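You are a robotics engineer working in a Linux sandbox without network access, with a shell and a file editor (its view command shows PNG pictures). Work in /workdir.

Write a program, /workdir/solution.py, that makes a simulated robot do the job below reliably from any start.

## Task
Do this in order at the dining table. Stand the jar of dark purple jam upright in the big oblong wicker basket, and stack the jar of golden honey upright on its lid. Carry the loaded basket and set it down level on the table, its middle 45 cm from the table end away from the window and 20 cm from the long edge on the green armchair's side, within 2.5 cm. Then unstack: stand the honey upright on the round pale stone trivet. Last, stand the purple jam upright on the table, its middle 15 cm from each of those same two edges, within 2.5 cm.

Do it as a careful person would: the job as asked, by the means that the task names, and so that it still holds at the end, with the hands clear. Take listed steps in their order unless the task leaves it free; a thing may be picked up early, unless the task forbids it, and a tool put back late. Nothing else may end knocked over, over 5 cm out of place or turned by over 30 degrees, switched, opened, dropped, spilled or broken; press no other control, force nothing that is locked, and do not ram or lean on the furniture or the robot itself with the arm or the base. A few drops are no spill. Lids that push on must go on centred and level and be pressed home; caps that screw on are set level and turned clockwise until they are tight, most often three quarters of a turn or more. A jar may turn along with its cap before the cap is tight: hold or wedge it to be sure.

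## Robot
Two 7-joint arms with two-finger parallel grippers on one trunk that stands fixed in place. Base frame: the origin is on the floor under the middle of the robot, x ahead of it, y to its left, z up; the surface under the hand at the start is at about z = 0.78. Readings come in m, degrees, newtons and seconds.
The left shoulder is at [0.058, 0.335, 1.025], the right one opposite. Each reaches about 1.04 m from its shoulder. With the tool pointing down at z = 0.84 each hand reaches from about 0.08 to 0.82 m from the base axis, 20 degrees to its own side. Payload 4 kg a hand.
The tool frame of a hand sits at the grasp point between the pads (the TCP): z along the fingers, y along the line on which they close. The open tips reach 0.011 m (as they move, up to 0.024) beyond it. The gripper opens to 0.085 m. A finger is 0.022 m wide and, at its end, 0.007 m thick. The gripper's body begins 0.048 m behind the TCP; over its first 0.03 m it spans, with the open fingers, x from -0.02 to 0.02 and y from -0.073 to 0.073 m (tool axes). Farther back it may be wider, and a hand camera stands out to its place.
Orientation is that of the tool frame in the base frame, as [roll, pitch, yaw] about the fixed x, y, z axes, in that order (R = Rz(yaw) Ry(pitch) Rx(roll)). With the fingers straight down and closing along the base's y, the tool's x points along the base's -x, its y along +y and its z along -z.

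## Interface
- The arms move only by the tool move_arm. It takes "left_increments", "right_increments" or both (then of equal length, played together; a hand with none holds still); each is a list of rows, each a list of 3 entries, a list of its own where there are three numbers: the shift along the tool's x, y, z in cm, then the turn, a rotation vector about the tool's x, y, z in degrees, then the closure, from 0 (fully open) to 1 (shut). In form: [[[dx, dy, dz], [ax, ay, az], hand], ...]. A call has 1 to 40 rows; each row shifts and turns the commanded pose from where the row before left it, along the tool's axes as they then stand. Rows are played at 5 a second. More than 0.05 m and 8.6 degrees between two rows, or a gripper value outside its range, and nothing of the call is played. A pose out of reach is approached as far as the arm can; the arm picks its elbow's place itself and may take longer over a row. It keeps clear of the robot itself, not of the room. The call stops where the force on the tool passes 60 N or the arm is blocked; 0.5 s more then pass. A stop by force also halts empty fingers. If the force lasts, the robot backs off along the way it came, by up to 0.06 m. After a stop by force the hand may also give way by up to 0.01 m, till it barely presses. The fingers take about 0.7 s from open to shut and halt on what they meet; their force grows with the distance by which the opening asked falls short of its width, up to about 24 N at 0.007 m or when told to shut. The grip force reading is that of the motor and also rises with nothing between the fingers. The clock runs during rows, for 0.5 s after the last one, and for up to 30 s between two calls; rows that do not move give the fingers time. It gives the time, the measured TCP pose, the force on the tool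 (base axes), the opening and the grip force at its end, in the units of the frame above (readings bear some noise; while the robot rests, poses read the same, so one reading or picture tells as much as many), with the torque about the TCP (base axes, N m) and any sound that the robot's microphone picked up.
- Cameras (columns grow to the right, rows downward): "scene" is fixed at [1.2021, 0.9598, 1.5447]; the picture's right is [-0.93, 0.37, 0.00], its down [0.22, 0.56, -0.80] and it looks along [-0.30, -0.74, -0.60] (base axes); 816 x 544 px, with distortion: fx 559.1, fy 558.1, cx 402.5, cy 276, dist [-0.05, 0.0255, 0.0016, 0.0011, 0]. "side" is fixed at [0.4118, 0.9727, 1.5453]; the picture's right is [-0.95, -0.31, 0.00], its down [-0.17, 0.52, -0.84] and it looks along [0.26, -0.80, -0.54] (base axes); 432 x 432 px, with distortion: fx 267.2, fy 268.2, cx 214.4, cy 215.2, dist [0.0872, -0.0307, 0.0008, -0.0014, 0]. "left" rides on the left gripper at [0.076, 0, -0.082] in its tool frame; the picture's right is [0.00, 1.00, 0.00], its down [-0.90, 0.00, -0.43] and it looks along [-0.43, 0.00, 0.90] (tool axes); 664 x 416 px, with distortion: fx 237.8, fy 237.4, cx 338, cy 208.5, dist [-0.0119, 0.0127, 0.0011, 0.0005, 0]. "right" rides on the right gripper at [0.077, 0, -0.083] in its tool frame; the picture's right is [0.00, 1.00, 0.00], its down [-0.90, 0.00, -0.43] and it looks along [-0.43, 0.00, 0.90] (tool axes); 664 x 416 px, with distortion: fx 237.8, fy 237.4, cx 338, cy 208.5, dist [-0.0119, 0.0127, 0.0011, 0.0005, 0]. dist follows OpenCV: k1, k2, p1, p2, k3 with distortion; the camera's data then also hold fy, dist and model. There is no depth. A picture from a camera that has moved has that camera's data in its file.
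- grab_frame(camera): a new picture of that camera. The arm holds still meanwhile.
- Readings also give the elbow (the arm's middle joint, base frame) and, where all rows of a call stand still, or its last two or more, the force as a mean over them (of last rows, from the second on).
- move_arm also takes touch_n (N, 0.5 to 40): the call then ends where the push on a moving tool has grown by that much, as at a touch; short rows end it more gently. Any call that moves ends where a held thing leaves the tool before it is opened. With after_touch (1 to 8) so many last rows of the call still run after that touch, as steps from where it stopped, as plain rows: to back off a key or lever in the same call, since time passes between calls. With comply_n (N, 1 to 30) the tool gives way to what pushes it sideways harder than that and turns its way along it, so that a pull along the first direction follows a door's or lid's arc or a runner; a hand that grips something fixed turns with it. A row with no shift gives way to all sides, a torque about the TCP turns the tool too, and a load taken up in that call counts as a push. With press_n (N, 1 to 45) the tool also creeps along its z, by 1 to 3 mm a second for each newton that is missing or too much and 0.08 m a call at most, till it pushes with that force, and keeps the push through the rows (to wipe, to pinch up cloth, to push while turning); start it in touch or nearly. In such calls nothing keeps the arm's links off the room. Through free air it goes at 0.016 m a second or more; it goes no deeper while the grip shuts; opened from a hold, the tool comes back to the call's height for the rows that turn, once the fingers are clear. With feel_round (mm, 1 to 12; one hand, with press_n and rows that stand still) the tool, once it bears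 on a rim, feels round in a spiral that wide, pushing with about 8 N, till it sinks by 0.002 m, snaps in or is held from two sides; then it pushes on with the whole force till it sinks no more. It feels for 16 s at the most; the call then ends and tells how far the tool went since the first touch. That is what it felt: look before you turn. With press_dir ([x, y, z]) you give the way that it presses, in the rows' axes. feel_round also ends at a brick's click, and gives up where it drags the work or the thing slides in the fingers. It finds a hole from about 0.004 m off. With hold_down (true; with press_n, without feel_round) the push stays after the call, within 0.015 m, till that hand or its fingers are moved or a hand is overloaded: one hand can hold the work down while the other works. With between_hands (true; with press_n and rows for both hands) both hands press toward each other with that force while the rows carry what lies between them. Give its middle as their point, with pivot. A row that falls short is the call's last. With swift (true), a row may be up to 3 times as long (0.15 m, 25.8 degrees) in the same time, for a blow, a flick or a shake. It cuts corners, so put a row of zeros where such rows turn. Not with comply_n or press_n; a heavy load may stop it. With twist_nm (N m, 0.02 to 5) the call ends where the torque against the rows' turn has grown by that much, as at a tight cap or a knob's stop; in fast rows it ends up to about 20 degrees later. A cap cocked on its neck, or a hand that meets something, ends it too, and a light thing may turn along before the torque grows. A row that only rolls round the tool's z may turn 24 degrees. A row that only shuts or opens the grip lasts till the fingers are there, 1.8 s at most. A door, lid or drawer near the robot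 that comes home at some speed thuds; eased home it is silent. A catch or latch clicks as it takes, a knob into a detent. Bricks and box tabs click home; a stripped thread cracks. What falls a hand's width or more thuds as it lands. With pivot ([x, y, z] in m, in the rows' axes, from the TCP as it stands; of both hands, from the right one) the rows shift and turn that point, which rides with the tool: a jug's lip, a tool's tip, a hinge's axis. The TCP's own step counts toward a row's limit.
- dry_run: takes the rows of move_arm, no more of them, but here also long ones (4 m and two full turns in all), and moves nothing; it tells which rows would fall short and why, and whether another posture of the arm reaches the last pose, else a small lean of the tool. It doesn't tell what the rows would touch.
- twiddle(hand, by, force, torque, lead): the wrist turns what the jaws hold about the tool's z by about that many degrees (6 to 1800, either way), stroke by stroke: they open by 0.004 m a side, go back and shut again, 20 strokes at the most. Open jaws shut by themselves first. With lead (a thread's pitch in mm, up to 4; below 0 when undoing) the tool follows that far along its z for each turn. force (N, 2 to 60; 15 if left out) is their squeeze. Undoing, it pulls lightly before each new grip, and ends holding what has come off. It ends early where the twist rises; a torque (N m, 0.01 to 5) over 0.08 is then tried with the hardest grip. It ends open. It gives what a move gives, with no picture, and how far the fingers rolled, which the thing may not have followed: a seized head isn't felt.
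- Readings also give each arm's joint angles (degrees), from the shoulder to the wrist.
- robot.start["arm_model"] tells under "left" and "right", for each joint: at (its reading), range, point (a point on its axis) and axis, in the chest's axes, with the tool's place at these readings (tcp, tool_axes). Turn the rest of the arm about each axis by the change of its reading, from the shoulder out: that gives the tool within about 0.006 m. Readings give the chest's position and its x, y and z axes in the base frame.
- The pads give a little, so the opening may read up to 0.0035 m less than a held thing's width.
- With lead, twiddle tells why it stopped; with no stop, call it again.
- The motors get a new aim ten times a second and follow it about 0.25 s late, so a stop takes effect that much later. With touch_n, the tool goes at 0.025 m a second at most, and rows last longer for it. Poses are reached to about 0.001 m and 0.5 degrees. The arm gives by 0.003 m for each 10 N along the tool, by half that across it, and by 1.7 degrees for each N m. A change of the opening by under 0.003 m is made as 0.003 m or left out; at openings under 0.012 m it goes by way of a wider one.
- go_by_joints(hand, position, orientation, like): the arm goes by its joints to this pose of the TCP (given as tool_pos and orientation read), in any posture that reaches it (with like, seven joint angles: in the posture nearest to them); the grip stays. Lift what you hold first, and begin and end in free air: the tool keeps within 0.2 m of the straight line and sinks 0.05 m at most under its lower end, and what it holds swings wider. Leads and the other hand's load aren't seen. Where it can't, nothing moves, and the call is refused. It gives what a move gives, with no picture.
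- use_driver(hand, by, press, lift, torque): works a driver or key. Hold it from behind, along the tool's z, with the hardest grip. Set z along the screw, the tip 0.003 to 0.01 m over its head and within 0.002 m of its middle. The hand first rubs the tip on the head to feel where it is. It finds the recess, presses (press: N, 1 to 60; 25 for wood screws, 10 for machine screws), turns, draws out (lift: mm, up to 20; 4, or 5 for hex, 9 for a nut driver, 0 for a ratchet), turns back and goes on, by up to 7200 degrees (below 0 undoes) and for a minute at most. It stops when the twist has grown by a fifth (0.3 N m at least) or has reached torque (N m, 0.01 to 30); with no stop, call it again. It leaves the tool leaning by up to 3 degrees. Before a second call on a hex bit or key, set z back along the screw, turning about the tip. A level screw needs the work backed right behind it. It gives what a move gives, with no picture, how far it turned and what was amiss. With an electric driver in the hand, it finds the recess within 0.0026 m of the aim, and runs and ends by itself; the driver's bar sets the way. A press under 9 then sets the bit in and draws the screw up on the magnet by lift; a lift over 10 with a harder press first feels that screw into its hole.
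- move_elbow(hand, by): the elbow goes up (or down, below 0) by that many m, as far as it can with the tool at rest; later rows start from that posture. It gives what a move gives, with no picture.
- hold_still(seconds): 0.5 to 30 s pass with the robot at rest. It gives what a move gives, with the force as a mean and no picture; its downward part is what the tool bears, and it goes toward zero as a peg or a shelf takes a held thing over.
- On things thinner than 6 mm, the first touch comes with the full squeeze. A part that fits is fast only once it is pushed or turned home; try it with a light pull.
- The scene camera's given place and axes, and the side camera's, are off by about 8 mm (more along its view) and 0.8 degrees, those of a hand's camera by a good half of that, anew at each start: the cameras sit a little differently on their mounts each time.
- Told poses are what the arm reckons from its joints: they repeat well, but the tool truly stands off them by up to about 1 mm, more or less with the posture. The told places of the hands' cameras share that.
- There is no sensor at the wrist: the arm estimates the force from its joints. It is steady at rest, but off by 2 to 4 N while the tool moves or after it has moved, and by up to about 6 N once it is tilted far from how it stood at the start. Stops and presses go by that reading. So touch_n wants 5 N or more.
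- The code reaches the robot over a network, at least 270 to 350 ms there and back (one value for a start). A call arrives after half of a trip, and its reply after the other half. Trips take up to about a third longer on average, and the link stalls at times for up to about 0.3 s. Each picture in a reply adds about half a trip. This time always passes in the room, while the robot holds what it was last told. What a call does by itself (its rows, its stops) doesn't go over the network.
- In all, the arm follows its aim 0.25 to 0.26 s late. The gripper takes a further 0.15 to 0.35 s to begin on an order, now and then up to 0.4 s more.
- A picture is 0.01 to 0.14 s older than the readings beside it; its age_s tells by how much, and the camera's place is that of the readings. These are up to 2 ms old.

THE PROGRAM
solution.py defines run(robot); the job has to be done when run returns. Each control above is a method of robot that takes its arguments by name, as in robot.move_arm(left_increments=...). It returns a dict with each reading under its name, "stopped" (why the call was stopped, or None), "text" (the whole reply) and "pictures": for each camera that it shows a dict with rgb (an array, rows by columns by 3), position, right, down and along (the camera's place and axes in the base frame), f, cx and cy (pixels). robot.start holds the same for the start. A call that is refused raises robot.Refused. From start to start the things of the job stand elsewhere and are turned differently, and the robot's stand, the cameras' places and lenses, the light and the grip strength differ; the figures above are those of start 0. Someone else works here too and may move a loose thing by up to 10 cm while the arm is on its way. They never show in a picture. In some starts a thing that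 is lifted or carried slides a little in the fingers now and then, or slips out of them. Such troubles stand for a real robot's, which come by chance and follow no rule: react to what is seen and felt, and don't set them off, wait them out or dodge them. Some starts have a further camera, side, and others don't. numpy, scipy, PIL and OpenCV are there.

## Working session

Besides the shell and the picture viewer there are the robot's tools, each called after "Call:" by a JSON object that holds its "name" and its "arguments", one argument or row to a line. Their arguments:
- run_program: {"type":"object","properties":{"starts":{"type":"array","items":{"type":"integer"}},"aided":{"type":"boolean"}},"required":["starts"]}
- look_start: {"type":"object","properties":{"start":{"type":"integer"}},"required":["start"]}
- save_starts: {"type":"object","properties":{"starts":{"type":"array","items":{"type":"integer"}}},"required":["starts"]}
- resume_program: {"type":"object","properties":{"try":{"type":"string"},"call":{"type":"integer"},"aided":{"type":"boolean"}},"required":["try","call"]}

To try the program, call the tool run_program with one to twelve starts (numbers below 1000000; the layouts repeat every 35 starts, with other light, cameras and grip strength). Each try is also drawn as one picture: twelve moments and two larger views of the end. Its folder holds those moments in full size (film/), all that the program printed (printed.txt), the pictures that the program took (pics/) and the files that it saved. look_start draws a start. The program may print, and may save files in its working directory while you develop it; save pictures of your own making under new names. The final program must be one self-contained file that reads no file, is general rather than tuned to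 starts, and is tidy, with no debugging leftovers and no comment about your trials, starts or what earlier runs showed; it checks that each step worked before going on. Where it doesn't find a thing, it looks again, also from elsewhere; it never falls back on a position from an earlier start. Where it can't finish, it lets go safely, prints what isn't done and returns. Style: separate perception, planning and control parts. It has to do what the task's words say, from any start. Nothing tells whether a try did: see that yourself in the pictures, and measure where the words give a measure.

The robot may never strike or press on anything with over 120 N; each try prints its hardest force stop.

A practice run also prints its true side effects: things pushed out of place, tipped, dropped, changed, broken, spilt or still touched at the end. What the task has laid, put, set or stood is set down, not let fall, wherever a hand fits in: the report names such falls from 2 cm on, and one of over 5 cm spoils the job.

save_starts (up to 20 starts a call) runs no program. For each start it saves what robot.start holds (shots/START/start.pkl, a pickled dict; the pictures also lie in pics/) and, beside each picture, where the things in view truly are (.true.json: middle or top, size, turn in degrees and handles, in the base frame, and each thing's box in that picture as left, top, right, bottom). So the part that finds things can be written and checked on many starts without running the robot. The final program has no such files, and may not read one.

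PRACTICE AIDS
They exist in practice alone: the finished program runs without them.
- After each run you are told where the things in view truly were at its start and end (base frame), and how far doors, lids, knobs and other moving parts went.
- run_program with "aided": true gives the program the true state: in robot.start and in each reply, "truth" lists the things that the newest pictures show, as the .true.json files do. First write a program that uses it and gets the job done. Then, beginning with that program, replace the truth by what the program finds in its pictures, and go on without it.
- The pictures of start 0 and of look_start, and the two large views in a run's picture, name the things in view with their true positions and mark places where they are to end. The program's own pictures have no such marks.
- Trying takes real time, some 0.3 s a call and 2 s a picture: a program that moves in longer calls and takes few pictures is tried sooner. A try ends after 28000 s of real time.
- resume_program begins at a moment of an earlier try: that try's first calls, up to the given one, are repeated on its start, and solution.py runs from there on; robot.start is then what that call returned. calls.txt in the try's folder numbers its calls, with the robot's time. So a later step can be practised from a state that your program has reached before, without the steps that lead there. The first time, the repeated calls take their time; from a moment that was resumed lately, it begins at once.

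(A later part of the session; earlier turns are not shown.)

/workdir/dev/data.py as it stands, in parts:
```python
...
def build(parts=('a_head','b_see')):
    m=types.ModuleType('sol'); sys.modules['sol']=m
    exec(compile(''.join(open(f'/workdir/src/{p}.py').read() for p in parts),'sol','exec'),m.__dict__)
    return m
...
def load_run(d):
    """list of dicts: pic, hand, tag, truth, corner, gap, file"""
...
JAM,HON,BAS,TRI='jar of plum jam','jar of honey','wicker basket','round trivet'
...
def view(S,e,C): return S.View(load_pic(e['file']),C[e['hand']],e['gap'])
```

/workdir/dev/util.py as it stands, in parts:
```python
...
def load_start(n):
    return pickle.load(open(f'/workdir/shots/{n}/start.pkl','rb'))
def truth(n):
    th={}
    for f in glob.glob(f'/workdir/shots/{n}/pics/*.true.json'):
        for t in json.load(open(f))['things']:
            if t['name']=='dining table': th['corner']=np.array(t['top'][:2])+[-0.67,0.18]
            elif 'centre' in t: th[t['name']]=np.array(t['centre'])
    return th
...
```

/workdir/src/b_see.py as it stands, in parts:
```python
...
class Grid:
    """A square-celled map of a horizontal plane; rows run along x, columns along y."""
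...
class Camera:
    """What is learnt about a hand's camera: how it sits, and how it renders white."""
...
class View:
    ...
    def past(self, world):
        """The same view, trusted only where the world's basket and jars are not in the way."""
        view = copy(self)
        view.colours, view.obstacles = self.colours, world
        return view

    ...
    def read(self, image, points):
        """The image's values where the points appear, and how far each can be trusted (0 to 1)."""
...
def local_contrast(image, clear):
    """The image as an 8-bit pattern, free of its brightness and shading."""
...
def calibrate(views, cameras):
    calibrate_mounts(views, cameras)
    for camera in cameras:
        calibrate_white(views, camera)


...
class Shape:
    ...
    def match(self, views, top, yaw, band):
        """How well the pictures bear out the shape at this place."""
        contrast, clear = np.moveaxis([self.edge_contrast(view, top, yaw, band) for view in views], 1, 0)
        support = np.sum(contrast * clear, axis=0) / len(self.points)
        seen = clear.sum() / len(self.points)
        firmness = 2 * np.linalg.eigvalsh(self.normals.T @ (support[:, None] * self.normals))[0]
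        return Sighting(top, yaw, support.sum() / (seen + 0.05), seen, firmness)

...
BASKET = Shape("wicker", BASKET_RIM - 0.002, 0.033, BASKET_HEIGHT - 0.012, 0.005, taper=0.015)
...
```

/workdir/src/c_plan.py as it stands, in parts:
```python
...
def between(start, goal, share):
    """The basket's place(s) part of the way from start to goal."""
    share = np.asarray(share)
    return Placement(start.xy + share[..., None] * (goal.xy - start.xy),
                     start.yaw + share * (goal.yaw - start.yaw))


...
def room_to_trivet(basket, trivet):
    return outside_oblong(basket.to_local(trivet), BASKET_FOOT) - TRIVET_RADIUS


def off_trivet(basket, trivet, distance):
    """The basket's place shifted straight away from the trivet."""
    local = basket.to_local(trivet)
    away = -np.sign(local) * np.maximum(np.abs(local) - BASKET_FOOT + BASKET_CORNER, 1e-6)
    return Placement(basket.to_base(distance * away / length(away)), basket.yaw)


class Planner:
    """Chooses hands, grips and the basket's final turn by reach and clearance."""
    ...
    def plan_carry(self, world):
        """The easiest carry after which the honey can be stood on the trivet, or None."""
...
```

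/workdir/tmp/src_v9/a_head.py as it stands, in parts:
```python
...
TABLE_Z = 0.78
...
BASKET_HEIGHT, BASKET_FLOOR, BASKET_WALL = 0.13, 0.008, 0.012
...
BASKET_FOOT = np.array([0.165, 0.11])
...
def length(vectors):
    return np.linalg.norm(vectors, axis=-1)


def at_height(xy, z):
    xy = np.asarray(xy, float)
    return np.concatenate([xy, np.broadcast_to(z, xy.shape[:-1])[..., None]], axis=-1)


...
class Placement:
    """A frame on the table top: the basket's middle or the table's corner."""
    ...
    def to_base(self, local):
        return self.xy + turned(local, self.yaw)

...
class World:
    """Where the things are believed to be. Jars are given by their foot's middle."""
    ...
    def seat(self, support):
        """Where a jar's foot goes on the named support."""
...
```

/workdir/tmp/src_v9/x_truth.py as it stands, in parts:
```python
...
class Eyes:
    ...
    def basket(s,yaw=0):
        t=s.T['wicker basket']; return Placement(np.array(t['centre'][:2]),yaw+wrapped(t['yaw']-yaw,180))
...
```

```bash
cd /workdir; sed -n 93,145p runs/010_start46/trace.txt | cut -c1-330; echo; for d in runs/009_* runs/010_*; do echo -n "$(basename $d): "; grep -h "T basket" $d/trace.txt | awk -F'[][,]' '{printf "(%s,%s)", $4,$6}' | tr -d ' '; echo; done
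```

```text
PLAN CarryPlan(cost=np.float64(1.6401317137853977), goal=Placement(xy=array([0.6293, 0.1587]), yaw=np.float64(44.97075347754502)), holds={'left': RimHold(xy=array([0.172, 0.   ]), azimuth=np.float64(-90.0), lean=np.float64(40.0), roll=np.float64(-6.0)), 'right': RimHold(xy=array([-0.172, -0.   ]), azimuth=np.float64(90.000000000
  #60 147.6 move r n2 t [0.4026, -0.1502, 1.0802] [-180.0, -15.0, 28.6] F [2.1, -2.7, -0.3] M [0.28, 0.38, -0.1] g 0.0853 J [31, 0, 4, 102, 0, 63, 2]  
  #61 150.0 go_b r n0 t [0.2433, -0.1287, 1.0806] [173.8, 9.8, 89.1] F [1.2, -1.0, -0.1] M [0.22, 0.22, 0.09] g 0.0853 J [46, -1, -12, 103, 10, 84, 30]  
  #62 154.7 go_b l n0 t [0.6029, -0.0899, 1.0803] [172.3, -39.7, -84.8] F [-0.6, 1.8, -0.5] M [-0.31, -0.09, 0.01] g 0.0853 J [13, 46, -22, 47, -23, 75, 64]  
  #63 156.5 move l n2 t [0.6035, -0.089, 1.0799] [172.4, -39.8, -85.1] F [-1.4, 1.4, -0.6] M [-0.28, -0.11, 0.09] g 0.0504 J [13, 46, -22, 47, -23, 75, 64]  
  #63 156.5 move r n2 t [0.2435, -0.1289, 1.0804] [173.9, 9.8, 88.9] F [1.5, -1.3, 1.1] M [0.23, 0.11, -0.01] g 0.05 J [46, -1, -12, 103, 10, 84, 29]  
  #65 look left ['approach']
  #66 look right ['approach']
REFIND basket [ 0.4242 -0.1435] err [-1.8 -1.5] yaw -0.0 err -0.0
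  #67 160.1 move l n5 t [0.6025, -0.0887, 0.9544] [172.3, -39.8, -85.1] F [1.4, 0.5, 0.3] M [-0.17, 0.16, -0.27] g 0.0504 J [10, 51, -24, 62, -24, 59, 74]  
  #67 160.1 move r n5 t [0.2426, -0.1277, 0.9727] [173.9, 9.9, 89.0] F [-0.1, -1.4, -0.1] M [0.21, -0.03, 0.21] g 0.05 J [46, 5, -14, 118, 12, 64, 23]  
  #68 look left ['approach']
  #69 look right ['approach']
REFIND basket [ 0.4242 -0.1435] err [-1.8 -1.5] yaw -0.0 err -0.0
  #70 163.4 move l n6 t12 [0.6008, -0.1089, 0.9323] [172.4, -39.8, -85.1] F [-0.9, 0.7, -0.4] M [-0.24, -0.09, -0.02] g 0.0504 J [12, 53, -24, 62, -23, 56, 74]  
  #70 163.4 move r n6 t12 [0.2476, -0.1352, 0.9434] [173.9, 9.8, 88.9] F [0.3, 0.0, 1.7] M [-0.14, 0.3, 0.03] g 0.05 J [46, 7, -13, 122, 14, 58, 22]  
  #71 look left ['approach']
  #72 look right ['approach']
REFIND basket [ 0.4242 -0.1435] err [-1.8 -1.5] yaw -0.0 err -0.0
  #73 167.7 move l n11 t12 [0.5961, -0.1431, 0.8896] [172.3, -39.7, -85.1] F [-0.1, 0.9, -1.8] M [-0.48, -0.06, -0.02] g 0.0504 J [16, 57, -24, 62, -23, 51, 74]  
  #73 167.7 move r n11 t12 [0.2524, -0.1427, 0.8903] [173.9, 9.8, 88.9] F [1.7, -0.2, 0.2] M [-0.2, 0.28, -0.08] g 0.05 J [46, 13, -12, 128, 18, 46, 19]  
  #74 look left ['approach']
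  #75 look right ['approach']
REFIND basket [ 0.4242 -0.1435] err [-1.8 -1.5] yaw -0.0 err -0.0
  #76 170.9 move l n2 t [0.5987, -0.1419, 0.8896] [172.1, -39.7, -84.7] F [3.7, -0.3, -1.0] M [-0.26, 0.07, -0.01] g 0.008 J [16, 57, -24, 61, -23, 51, 74]  
  #76 170.9 move r n2 t [0.2514, -0.1427, 0.8904] [173.8, 9.8, 89.0] F [-0.6, 0.5, -0.4] M [-0.38, 0.32, -0.13] g 0.008 J [46, 13, -12, 128, 18, 46, 18]  
      T jam [0.422, -0.139, 0.835, -129.0, 0]
      T honey [0.424, -0.138, 0.929, -27.0, 0]
      T basket [0.425, -0.142, 0.845, -180.0, 0]
  #77 173.3 move l n8 t [0.6013, -0.1392, 0.921] [174.3, -39.3, -85.9] F [5.2, 0.8, -10.1] M [-0.2, -1.15, 0.11] g 0.008 J [16, 54, -23, 61, -22, 53, 72]  
  #77 173.3 move r n8 t [0.2504, -0.1435, 0.929] [173.3, 9.9, 89.1] F [-6.5, -0.7, -4.3] M [-0.09, -0.31, 0.02] g 0.0088 J [45, 8, -13, 124, 16, 54, 22]  
      T jam [0.427, -0.138, 0.857, -128.0, 3]
      T honey [0.424, -0.137, 0.951, -26.0, 3]
      T basket [0.43, -0.141, 0.867, -179.0, 3]
  #78 182.1 move l n40 t [0.7504, 0.2882, 0.9344] [172.5, -39.4, -39.4] F [7.1, 7.9, -2.2] M [-0.06, -0.36, 0.14] g 0.008 J [-19, 47, -16, 72, -33, 46, 73]  
  #78 182.1 move r n40 t [0.5042, 0.034, 0.9255] [174.6, 9.9, 134.5] F [-8.6, -7.9, -7.0] M [-0.02, -0.04, 0.27] g 0.0084 J [35, 39, -17, 76, 24, 63, 77]  
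      T jam [0.623, 0.161, 0.844, -83.0, 0]
      T honey [0.623, 0.162, 0.938, 19.0, 0]
      T basket [0.627, 0.161, 0.854, -134.0, 0]
  #79 184.2 move l n11 t6 [0.7517, 0.2872, 0.9242] [172.4, -39.3, -39.3] F [-0.5, 1.0, 0.0] M [-0.12, 0.26, -0.02] g 0.008 J [-19, 48, -16, 73, -33, 45, 73] stopped in row 6 (right hand): the force on the tool changed by as much as was asked; the  
  #79 184.2 move r n11 t6 [0.5048, 0.0331, 0.9165] [174.4, 9.8, 134.5] F [-0.5, -1.7, 0.2] M [0.27, -0.01, 0.19] g 0.008 J [35, 39, -17, 77, 24, 62, 76] stopped in row 6 (right hand): the force on the tool changed by as much as was asked; the  
      T jam [0.624, 0.16, 0.835, -83.0, 0]
      T honey [0.624, 0.161, 0.929, 19.0, 0]
      T basket [0.628, 0.16, 0.845, -134.0, 0]
  #80 185.7 move l n40 t6 [0.7517, 0.2872, 0.9242] [172.4, -39.3, -39.2] F [0.2, 0.9, 0.0] M [-0.34, -0.11, -0.2] g 0.008 J [-19, 48, -16, 73, -33, 45, 73] stopped in row 3 (right hand): the force on the tool changed by as much as was asked; the  
  #80 185.7 move r n40 t6 [0.5047, 0.0331, 0.9165] [174.2, 9.8, 134.6] F [-0.3, -1.5, 0.3] M [0.18, -0.03, 0.05] g 0.008 J [35, 39, -17, 78, 24, 61, 76] stopped in row 3 (right hand): the force on the tool changed by as much as was asked; the  
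  #81 187.4 move l n40 t6 [0.7517, 0.2872, 0.9242] [172.4, -39.4, -39.2] F [0.3, 0.5, 0.0] M [-0.28, -0.07, -0.16] g 0.008 J [-19, 48, -16, 73, -33, 45, 73] stopped in row 4 (left hand): the force on the tool changed by as much as was asked; the c 
  #82 188.8 move r n40 t6 [0.5047, 0.033, 0.9165] [173.9, 9.8, 134.6] F [0.0, -1.9, 1.5] M [0.15, 0.12, 0.1] g 0.008 J [35, 39, -17, 78, 24, 61, 76] stopped in row 3 (right hand): the force on the tool changed by as much as was asked; the  
  #83 190.7 move l n2 t [0.7517, 0.287, 0.9242] [172.1, -39.3, -39.1] F [-0.6, 0.5, -0.4] M [-0.16, -0.01, -0.11] g 0.05 J [-19, 48, -16, 72, -33, 46, 73]  
  #83 190.7 move r n2 t [0.5047, 0.0333, 0.9164] [174.4, 10.0, 134.7] F [0.7, 0.6, -0.2] M [-0.01, 0.09, 0.1] g 0.0496 J [35, 39, -17, 77, 24, 61, 76]  
  #84 192.5 move l n5 t [0.7175, 0.3297, 0.9897] [172.2, -39.3, -39.1] F [0.9, 0.6, 0.8] M [-0.18, 0.19, -0.18] g 0.05 J [-25, 40, -16, 74, -32, 54, 72]  
  #84 192.5 move r n5 t [0.4881, 0.0374, 1.0002] [174.3, 10.0, 134.7] F [1.4, -1.8, -1.3] M [0.21, 0.32, -0.11] g 0.0496 J [36, 34, -19, 71, 22, 73, 78]  
  #85 194.1 move l n4 t [0.7173, 0.3293, 1.0799] [172.2, -39.2, -39.1] F [-1.0, 0.7, -0.2] M [-0.17, -0.07, -0.15] g 0.05 J [-24, 36, -14, 63, -30, 65, 64]  

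009_start0: (0.845,0)(0.886,0)(0.885,0)(0.856,0)(0.845,0)
009_start14: (0.845,0)(0.845,0)(0.884,1)(0.885,0)(0.857,0)(0.845,0)(0.845,0)
009_start18: (0.845,0)(0.845,0)(0.879,0)(0.884,0)(0.857,0)(0.857,0)(0.845,0)
009_start21: (0.845,0)(0.845,0)(0.881,1)(0.883,0)(0.858,0)(0.858,0)(0.845,0)(0.845,0)(0.845,0)(0.845,0)
009_start23: (0.845,0)(0.845,0)(0.885,0)(0.884,0)(0.857,0)(0.845,0)
009_start5: (0.845,0)(0.845,0)(0.882,0)(0.883,1)(0.853,1)(0.854,2)(0.846,1)(0.845,0)(0.845,0)(0.845,0)
009_start6: (0.845,0)(0.845,0)(0.885,0)(0.882,0)(0.853,0)(0.853,0)(0.845,0)(0.845,0)(0.845,0)
009_start7: (0.845,0)(0.845,0)(0.881,0)(0.877,1)(0.851,2)(0.851,2)(0.846,0)(0.845,0)
010_start36: (0.845,0)(0.845,0)(0.881,0)(0.888,0)(0.857,0)(0.857,0)(0.845,0)
010_start37: (0.845,0)(0.884,0)(0.884,1)(0.858,1)(0.856,1)(0.845,0)(0.845,0)(0.845,0)
010_start38: (0.845,0)(0.845,0)(0.845,0)(0.884,0)(0.886,0)(0.857,0)(0.845,0)(0.845,0)
010_start39: (0.845,0)(0.845,0)(0.88,0)(0.868,5)(0.854,3)(0.854,3)(0.845,0)
010_start43: (0.845,0)(0.845,0)(0.885,0)(0.882,0)(0.854,0)(0.853,0)(0.845,0)
010_start44: (0.845,0)(0.885,0)(0.885,1)(0.856,0)(0.845,0)
010_start45: (0.845,0)(0.88,0)(0.884,0)(0.857,0)(0.857,0)(0.845,0)(0.845,0)
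010_start46: (0.845,0)(0.845,0)(0.867,3)(0.854,0)(0.845,0)(0.845,0)(0.845,0)
010_start47: (0.845,0)(0.845,0)(0.883,0)(0.883,1)(0.856,1)(0.856,1)(0.845,0)(0.845,0)(0.845,0)
010_start51: (0.845,0)(0.845,0)(0.882,0)(0.886,0)(0.857,0)(0.845,0)(0.845,0)(0.845,0)
010_start54: (0.845,0)(0.884,0)(0.885,0)(0.857,0)(0.857,0)(0.845,0)(0.845,0)
010_start55: (0.845,0)(0.881,0)(0.885,0)(0.857,0)(0.856,0)(0.845,0)
```

```bash
cd /workdir/dev; cat > h1.py <<'E'
from data import *
S=build()
ims=[]
for d in sys.argv[1:]:
    r=load_run(d)
    C={h:S.Camera() for h in S.HANDS}
    f='/workdir/tmp/cam2_'+os.path.basename(d)+'.pkl'
    if os.path.exists(f):
        for h,(m,w) in pickle.load(open(f,'rb')).items(): C[h].mount,C[h].white=m,w
    else:
        S.calibrate([view(S,e,C) for e in r[2:10]],list(C.values())); pickle.dump({h:(c.mount,c.white) for h,c in C.items()},open(f,'wb'))
    idx=[i for i,e in enumerate(r) if e['tag']=='approach' and abs(e['gap']-0.05)<0.003]
    es=r[idx[-2]],r[idx[-1]]; t=es[1]['truth']
    w=S.World(None,None,None,{'jam':np.array(t[JAM][:3])-[0,0,.047],'honey':np.array(t[HON][:3])-[0,0,.047]})
    V=[view(S,e,C).past(w) for e in es]
    dz=np.arange(-0.04,0.0401,0.004)
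    for name,vs in(('l',V[:1]),('r',V[1:]),('b',V)):
        m=[S.BASKET.match(vs,np.array([*t[BAS][:2],S.BASKET_EDGE_Z+z]),t[BAS][3],S.BASKET.band) for z in dz]
        print(os.path.basename(d),name,'seen %.2f'%m[10].seen,' '.join('%3d'%(100*x.contrast) for x in m),'peak',round(1000*dz[np.argmax([x.contrast for x in m])]),flush=True)
    ims.append(np.hstack([cv2.imread(e['file']) for e in es]))
cv2.imwrite('/workdir/tmp/h1.png',cv2.resize(np.vstack(ims[:4]),None,fx=0.75,fy=0.75,interpolation=cv2.INTER_AREA))
E
python h1.py ../runs/010_start{46,39,36,38,54,55}
```

```text
010_start46 l seen 0.30  17  15  17  19  19  40  17  11  32  43  74  47  28  26  29  27  32  47  49  41  27 peak 0
010_start46 r seen 0.14  44  45  47  39  51  51  59  64  56  61  65  63  60  54  56  56  47  42  38  39  28 peak 0
010_start46 b seen 0.44  31  30  33  30  36  48  37  35  45  54  78  58  44  40  42  41  43  55  56  50  35 peak 0
010_start39 l seen 0.12  38  34  37  39  36  42  62  69  66  67  67  61  63  60  62  58  51  53  57  50  39 peak -12
010_start39 r seen 0.13  40  46  50  46  46  45  51  48  48  48  50  50  50  51  44  32  13  12  17  15  13 peak 12
010_start39 b seen 0.26  42  43  46  46  44  48  64  67  66  67  68  65  67  65  64  54  40  36  39  32  26 peak 0
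010_start36 l seen 0.11  30  34  33  41  45  50  57  58  57  58  60  59  58  58  59  57  55  54  52  44  43 peak 0
010_start36 r seen 0.12  26  27  34  40  33  44  59  63  62  60  59  22  21  13   7   2  -3  -4  -3  -6  -5 peak -12
010_start36 b seen 0.24  30  33  37  45  41  52  67  70  70  69  70  43  40  34  29  25  20  18  17  11  11 peak -12
010_start38 l seen 0.10  61  62  64  61  65  64  58  55  59  56  60  57  51  51  52  45  46  47  42  44  42 peak -24
010_start38 r seen 0.19  28  33  36  32  31  35  34  41  47  53  58  61  55  54  53  53  43  48  36  41  36 peak 4
010_start38 b seen 0.29  44  48  52  49  49  52  49  53  59  61  67  69  63  64  65  62  56  62  52  58  54 peak 4
010_start54 l seen 0.17  34  36  39  47  53  56  61  70  73  73  72  69  71  65  54  46  44  33  23  21  10 peak -8
010_start54 r seen 0.31  26  26  26  26  24  26  30  37  44  44  47  44  38  33  26  20  22  24  21  26  22 peak 0
010_start54 b seen 0.48  31  32  33  37  38  40  45  54  60  60  62  59  56  50  41  34  35  31  25  28  21 peak 0
010_start55 l seen 0.24  21  20  24  20  30  26  12  22  34  56  75  50  59  56  51  52  53  52  53  43  47 peak 0
010_start55 r seen 0.21  14  21  27  25  31  37  45  44  43  47  55  28  13   7   0  -3  -4  -3   0   2   6 peak 0
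010_start55 b seen 0.45  19  22  27  24  33  34  30  36  41  56  72  44  41  33  25  24  23  23  25  21  25 peak 0
```

View /workdir/tmp/h1.png

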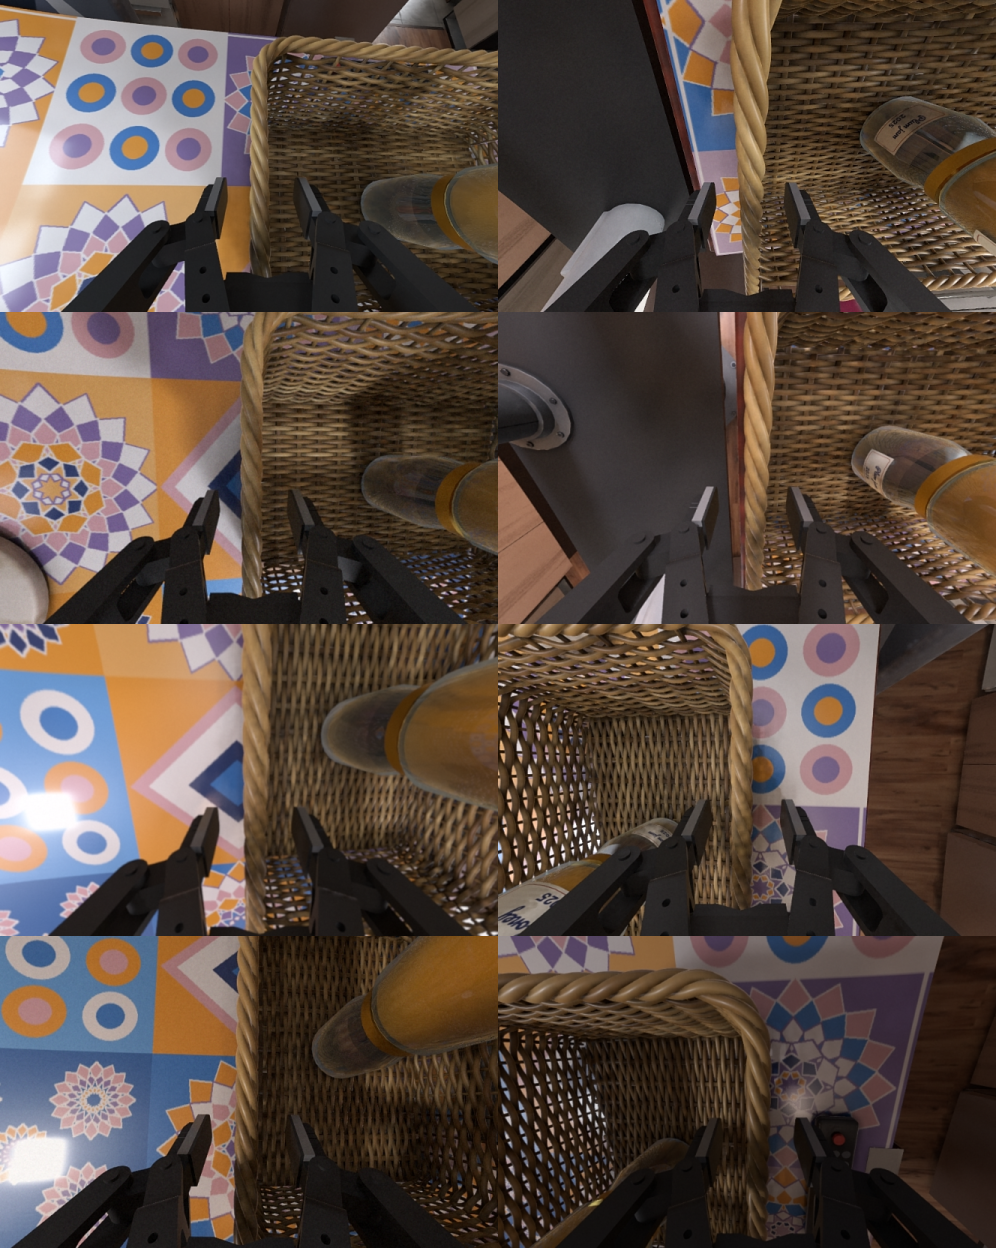

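```bash
cd /workdir/dev; cat t4.py; cat > h2.py <<'E'
from data import *
import time
S=build(); globals().update({k:v for k,v in S.__dict__.items() if k[0]!='_'})
def weave(view,basket,z):
    grid=Grid(-BASKET_FOOT+BASKET_WALL,BASKET_FOOT-BASKET_WALL,0.0012)
    grey,clear=view.read(view.rgb.mean(axis=2),at_height(basket.to_base(grid.xy),z))
    return (local_contrast(grey,clear)-np.float32(128))*clear
for d in sys.argv[1:]:
    r=load_run(d)
    C={h:S.Camera() for h in S.HANDS}
    f='/workdir/tmp/cam2_'+os.path.basename(d)+'.pkl'
    for h,(m,w) in pickle.load(open(f,'rb')).items(): C[h].mount,C[h].white=m,w
    idx=[i for i,e in enumerate(r) if e['tag']=='approach' and abs(e['gap']-0.05)<0.003]
    t=r[idx[-1]]['truth']; B=Placement(np.array(t[BAS][:2]),t[BAS][3])
    w=S.World(None,B,None,{'jam':np.array(t[JAM][:3])-[0,0,.047],'honey':np.array(t[HON][:3])-[0,0,.047]})
    for k in(0,1):
        t0=time.time()
        ref=weave(view(S,r[idx[-2+k]],C).past(w),B,TABLE_Z+BASKET_FLOOR); v=view(S,r[idx[-4+k]],C)
        dz=np.arange(-0.03,0.0301,0.003)
        sc=[cv2.matchTemplate(np.pad(weave(v,B,TABLE_Z+BASKET_FLOOR+z),15),ref,cv2.TM_CCORR_NORMED).max() for z in dz]
        print(os.path.basename(d),k,'area %.2f'%(ref!=0).mean(),' '.join('%3d'%(100*x) for x in sc),'peak',round(1000*dz[np.argmax(sc)]),round(time.time()-t0,1),flush=True)
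E
python h2.py ../runs/010_start{46,39,36,38,54,55}
```

```text
from util import *
import time,sys
from data import build
S=build(('a_head','c_plan')); globals().update({k:v for k,v in S.__dict__.items() if k[0]!='_'})
np.set_printoptions(precision=3,suppress=True)
def mom(P,h,pose,load):
    a=P.arms[h]; e,w=a.elbow_and_wrist(pose); return length(2.03*(e-a.shoulder)[:2]+1.98*(w-a.shoulder)[:2]+(1.06+load)*(pose[:3]-a.shoulder)[:2])
def f(p): return 'None' if p is None else f'{p.hand[0]} {p.cost:.2f} l{p.pick[4]:.0f} az{p.pick[3]:.0f}>{p.place[3]:.0f}'
for n in range(25):
    s=load_start(n); t=truth(n); P=Planner(s)
    w=World(Placement(t['corner'],0.),Placement(t['wicker basket'][:2],0.),t['round trivet'][:2],{'jam':at_height(t['jar of plum jam'][:2],.78),'honey':at_height(t['jar of honey'][:2],.78)})
    t0=time.time()
    a=P.plan_jar(w,'jam','basket'); w.jars['jam']=w.seat('basket')
    b=P.plan_jar(w,'honey','jam'); w.jars['honey']=w.seat('jam')
    c=P.plan_carry(w)
    if c is None: print(n,f(a),'|',f(b),'| NO CARRY',len(P.basket_goals(w))); continue
    mc=max(mom(P,h,p,.87) for h,r in c.routes(w).items() for p in r)
    w=w.with_basket_at(c.goal)
    d=P.plan_jar(w,'honey','trivet'); w.jars['honey']=w.seat('trivet')
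    e=P.plan_jar(w,'jam','table')
    print(n,f(a),'|',f(b),'| carry %.2f yaw %.0f sh %.3f room %.3f m%.2f'%(c.cost,c.goal.yaw,length(c.goal.xy-w.spot(BASKET_SPOT)),room_to_trivet(c.goal,w.trivet),mc),c.holds['left'].xy,'|',f(d),'off %.3f m%.2f cl%.3f'%(length(d.place[:2]-w.trivet),mom(P,d.hand,d.place,.55),hand_clearance(np.array([backed(d.place,x) for x in (0,.02,.04,.06,.085)]),w.without('honey'),OPEN_GAP).min()),'|',f(e),'%.1fs'%(time.time()-t0),flush=True)
010_start46 0 area 0.36  13  16  20  21  24  27  31  35  41  48  53  49  42  35  30  25  21  16  12  11  11 peak 0 0.7
010_start46 1 area 0.50   5   4   7  10  12  11  10  16  28  49  62  54  31  15  10  11   9   7   4   5   6 peak 0 0.7
010_start39 0 area 0.53  11  13  15  17  17  17  22  31  39  53  61  56  41  28  21  19  21  18  14   9   7 peak 0 0.6
010_start39 1 area 0.51   9  11  13  15  18  19  22  29  38  51  61  53  42  29  21  18  17  14  10   7   6 peak 0 0.7
010_start36 0 area 0.47   5   7   9  11  11  10  15  27  41  53  63  62  48  32  18  10  12  12  11   7   5 peak 0 0.6
010_start36 1 area 0.39   7   9  11  12  11   8  13  22  34  52  60  61  46  30  17   9   8  10   8   7   8 peak 3 0.6
010_start38 0 area 0.61   8   9  12  15  14  11  14  22  37  55  65  56  40  24  15  13  14  12   9   8   5 peak 0 0.6
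010_start38 1 area 0.45   8  10  14  17  15  10  12  19  35  54  65  65  45  23  17  12  17  18  12   8   6 peak 0 0.6
010_start54 0 area 0.40  13  15  18  21  24  27  32  39  46  53  63  61  51  44  35  27  22  18  15  12  10 peak 0 0.6
010_start54 1 area 0.20   6   9  10  12  13  16  19  23  28  32  35  33  28  23  20  16  13  12  11  10   7 peak 0 0.7
010_start55 0 area 0.43   9  13  16  19  22  24  27  33  42  51  56  52  45  36  28  26  24  19  14  10   9 peak 0 0.6
010_start55 1 area 0.32   5   3   6  10  13  15  12  11  22  38  50  46  30  14   9  15  12   8   4   5   5 peak 0 0.6
```

```bash
cd /workdir/dev; cat > t6.py <<'E'
from util import *
import time,sys
from data import build
S=build(('a_head','c_plan')); globals().update({k:v for k,v in S.__dict__.items() if k[0]!='_'})
np.set_printoptions(precision=0,suppress=True,linewidth=200)
for n in range(int(sys.argv[1]),25,2):
    s=load_start(n); t=truth(n); P=Planner(s)
    w=World(Placement(t['corner'],0.),Placement(t['wicker basket'][:2],0.),t['round trivet'][:2],{})
    w.jars['jam']=w.seat('basket'); w.jars['honey']=w.seat('jam')
    c=P.plan_carry(w)
    beside=off_trivet(c.goal,w.trivet,max(0,0.018-room_to_trivet(c.goal,w.trivet)))
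    print(n,'turn %4.0f'%c.goal.yaw,'dist %.2f'%length(c.goal.xy-w.basket.xy),np.array([1000*room_to_trivet(between(w.basket,beside,k),w.trivet) for k in np.linspace(0,1,13)]),flush=True)
E
(python t6.py 0 > ../tmp/a.txt & python t6.py 1 > ../tmp/b.txt; wait); sort -n ../tmp/a.txt ../tmp/b.txt
```

```text
0 turn   45 dist 0.24 [104.  94.  88.  80.  69.  55.  37.  17.   2.  -7.  -6.   3.  18.]
1 turn    0 dist 0.33 [66. 59. 55. 51. 47. 43. 39. 35. 32. 34. 40. 51. 65.]
2 turn   38 dist 0.28 [65. 59. 57. 54. 47. 37. 24. 13.  9. 15. 28. 46. 69.]
3 turn  -68 dist 0.37 [267. 240. 215. 192. 170. 149. 130. 113.  96.  78.  60.  41.  23.]
4 turn   52 dist 0.34 [228. 210. 189. 163. 133. 101.  71.  45.  25.  14.  13.  18.  18.]
5 turn   38 dist 0.35 [247. 225. 206. 190. 174. 153. 130. 103.  76.  54.  37.  29.  30.]
6 turn  -68 dist 0.45 [373. 338. 304. 272. 242. 213. 185. 159. 134. 111.  88.  66.  45.]
7 turn   45 dist 0.38 [211. 192. 171. 145. 115.  83.  53.  30.  17.  16.  27.  38.  43.]
8 turn   45 dist 0.33 [101.  81.  66.  56.  42.  24.   2. -23. -39. -38. -19.   1.  18.]
9 turn   38 dist 0.30 [ 86.  72.  62.  52.  40.  24.   6. -15. -30. -32. -21.  -1.  18.]
10 turn   60 dist 0.35 [181. 163. 147. 126.  99.  67.  36.  13.   1.   3.  14.  19.  18.]
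11 turn   45 dist 0.36 [229. 209. 193. 176. 154. 128.  99.  73.  53.  43.  42.  52.  67.]
12 turn   45 dist 0.41 [210. 187. 165. 138. 108.  73.  39.  11.  -5.  -5.   7.  17.  21.]
13 turn    0 dist 0.30 [274. 252. 231. 209. 188. 168. 149. 130. 113.  98.  85.  74.  65.]
14 turn   38 dist 0.35 [230. 208. 189. 173. 156. 137. 114.  88.  61.  38.  22.  16.  20.]
15 turn    0 dist 0.30 [55. 52. 48. 45. 42. 38. 35. 32. 31. 34. 41. 52. 65.]
16 turn   30 dist 0.29 [92. 81. 74. 70. 63. 54. 42. 28. 16. 11. 15. 26. 42.]
17 turn    0 dist 0.31 [155. 143. 132. 120. 108.  97.  85.  74.  65.  60.  58.  60.  65.]
18 turn   45 dist 0.33 [194. 177. 161. 142. 119.  92.  63.  37.  17.   6.   7.  17.  27.]
19 turn   82 dist 0.31 [236. 219. 204. 181. 151. 116.  85.  59.  41.  32.  32.  29.  18.]
20 turn   68 dist 0.36 [239. 219. 200. 173. 140. 104.  72.  47.  30.  24.  28.  27.  18.]
21 turn   68 dist 0.44 [266. 236. 212. 189. 157. 119.  79.  45.  22.  15.  23.  25.  18.]
22 turn   45 dist 0.38 [194. 172. 154. 133. 107.  78.  46.  19.   3.  -0.  11.  25.  34.]
23 turn  -68 dist 0.31 [208. 187. 167. 149. 132. 117. 104.  91.  80.  71.  62.  55.  50.]
24 turn  -68 dist 0.37 [272. 243. 216. 190. 166. 143. 122. 102.  84.  66.  50.  35.  19.]
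```

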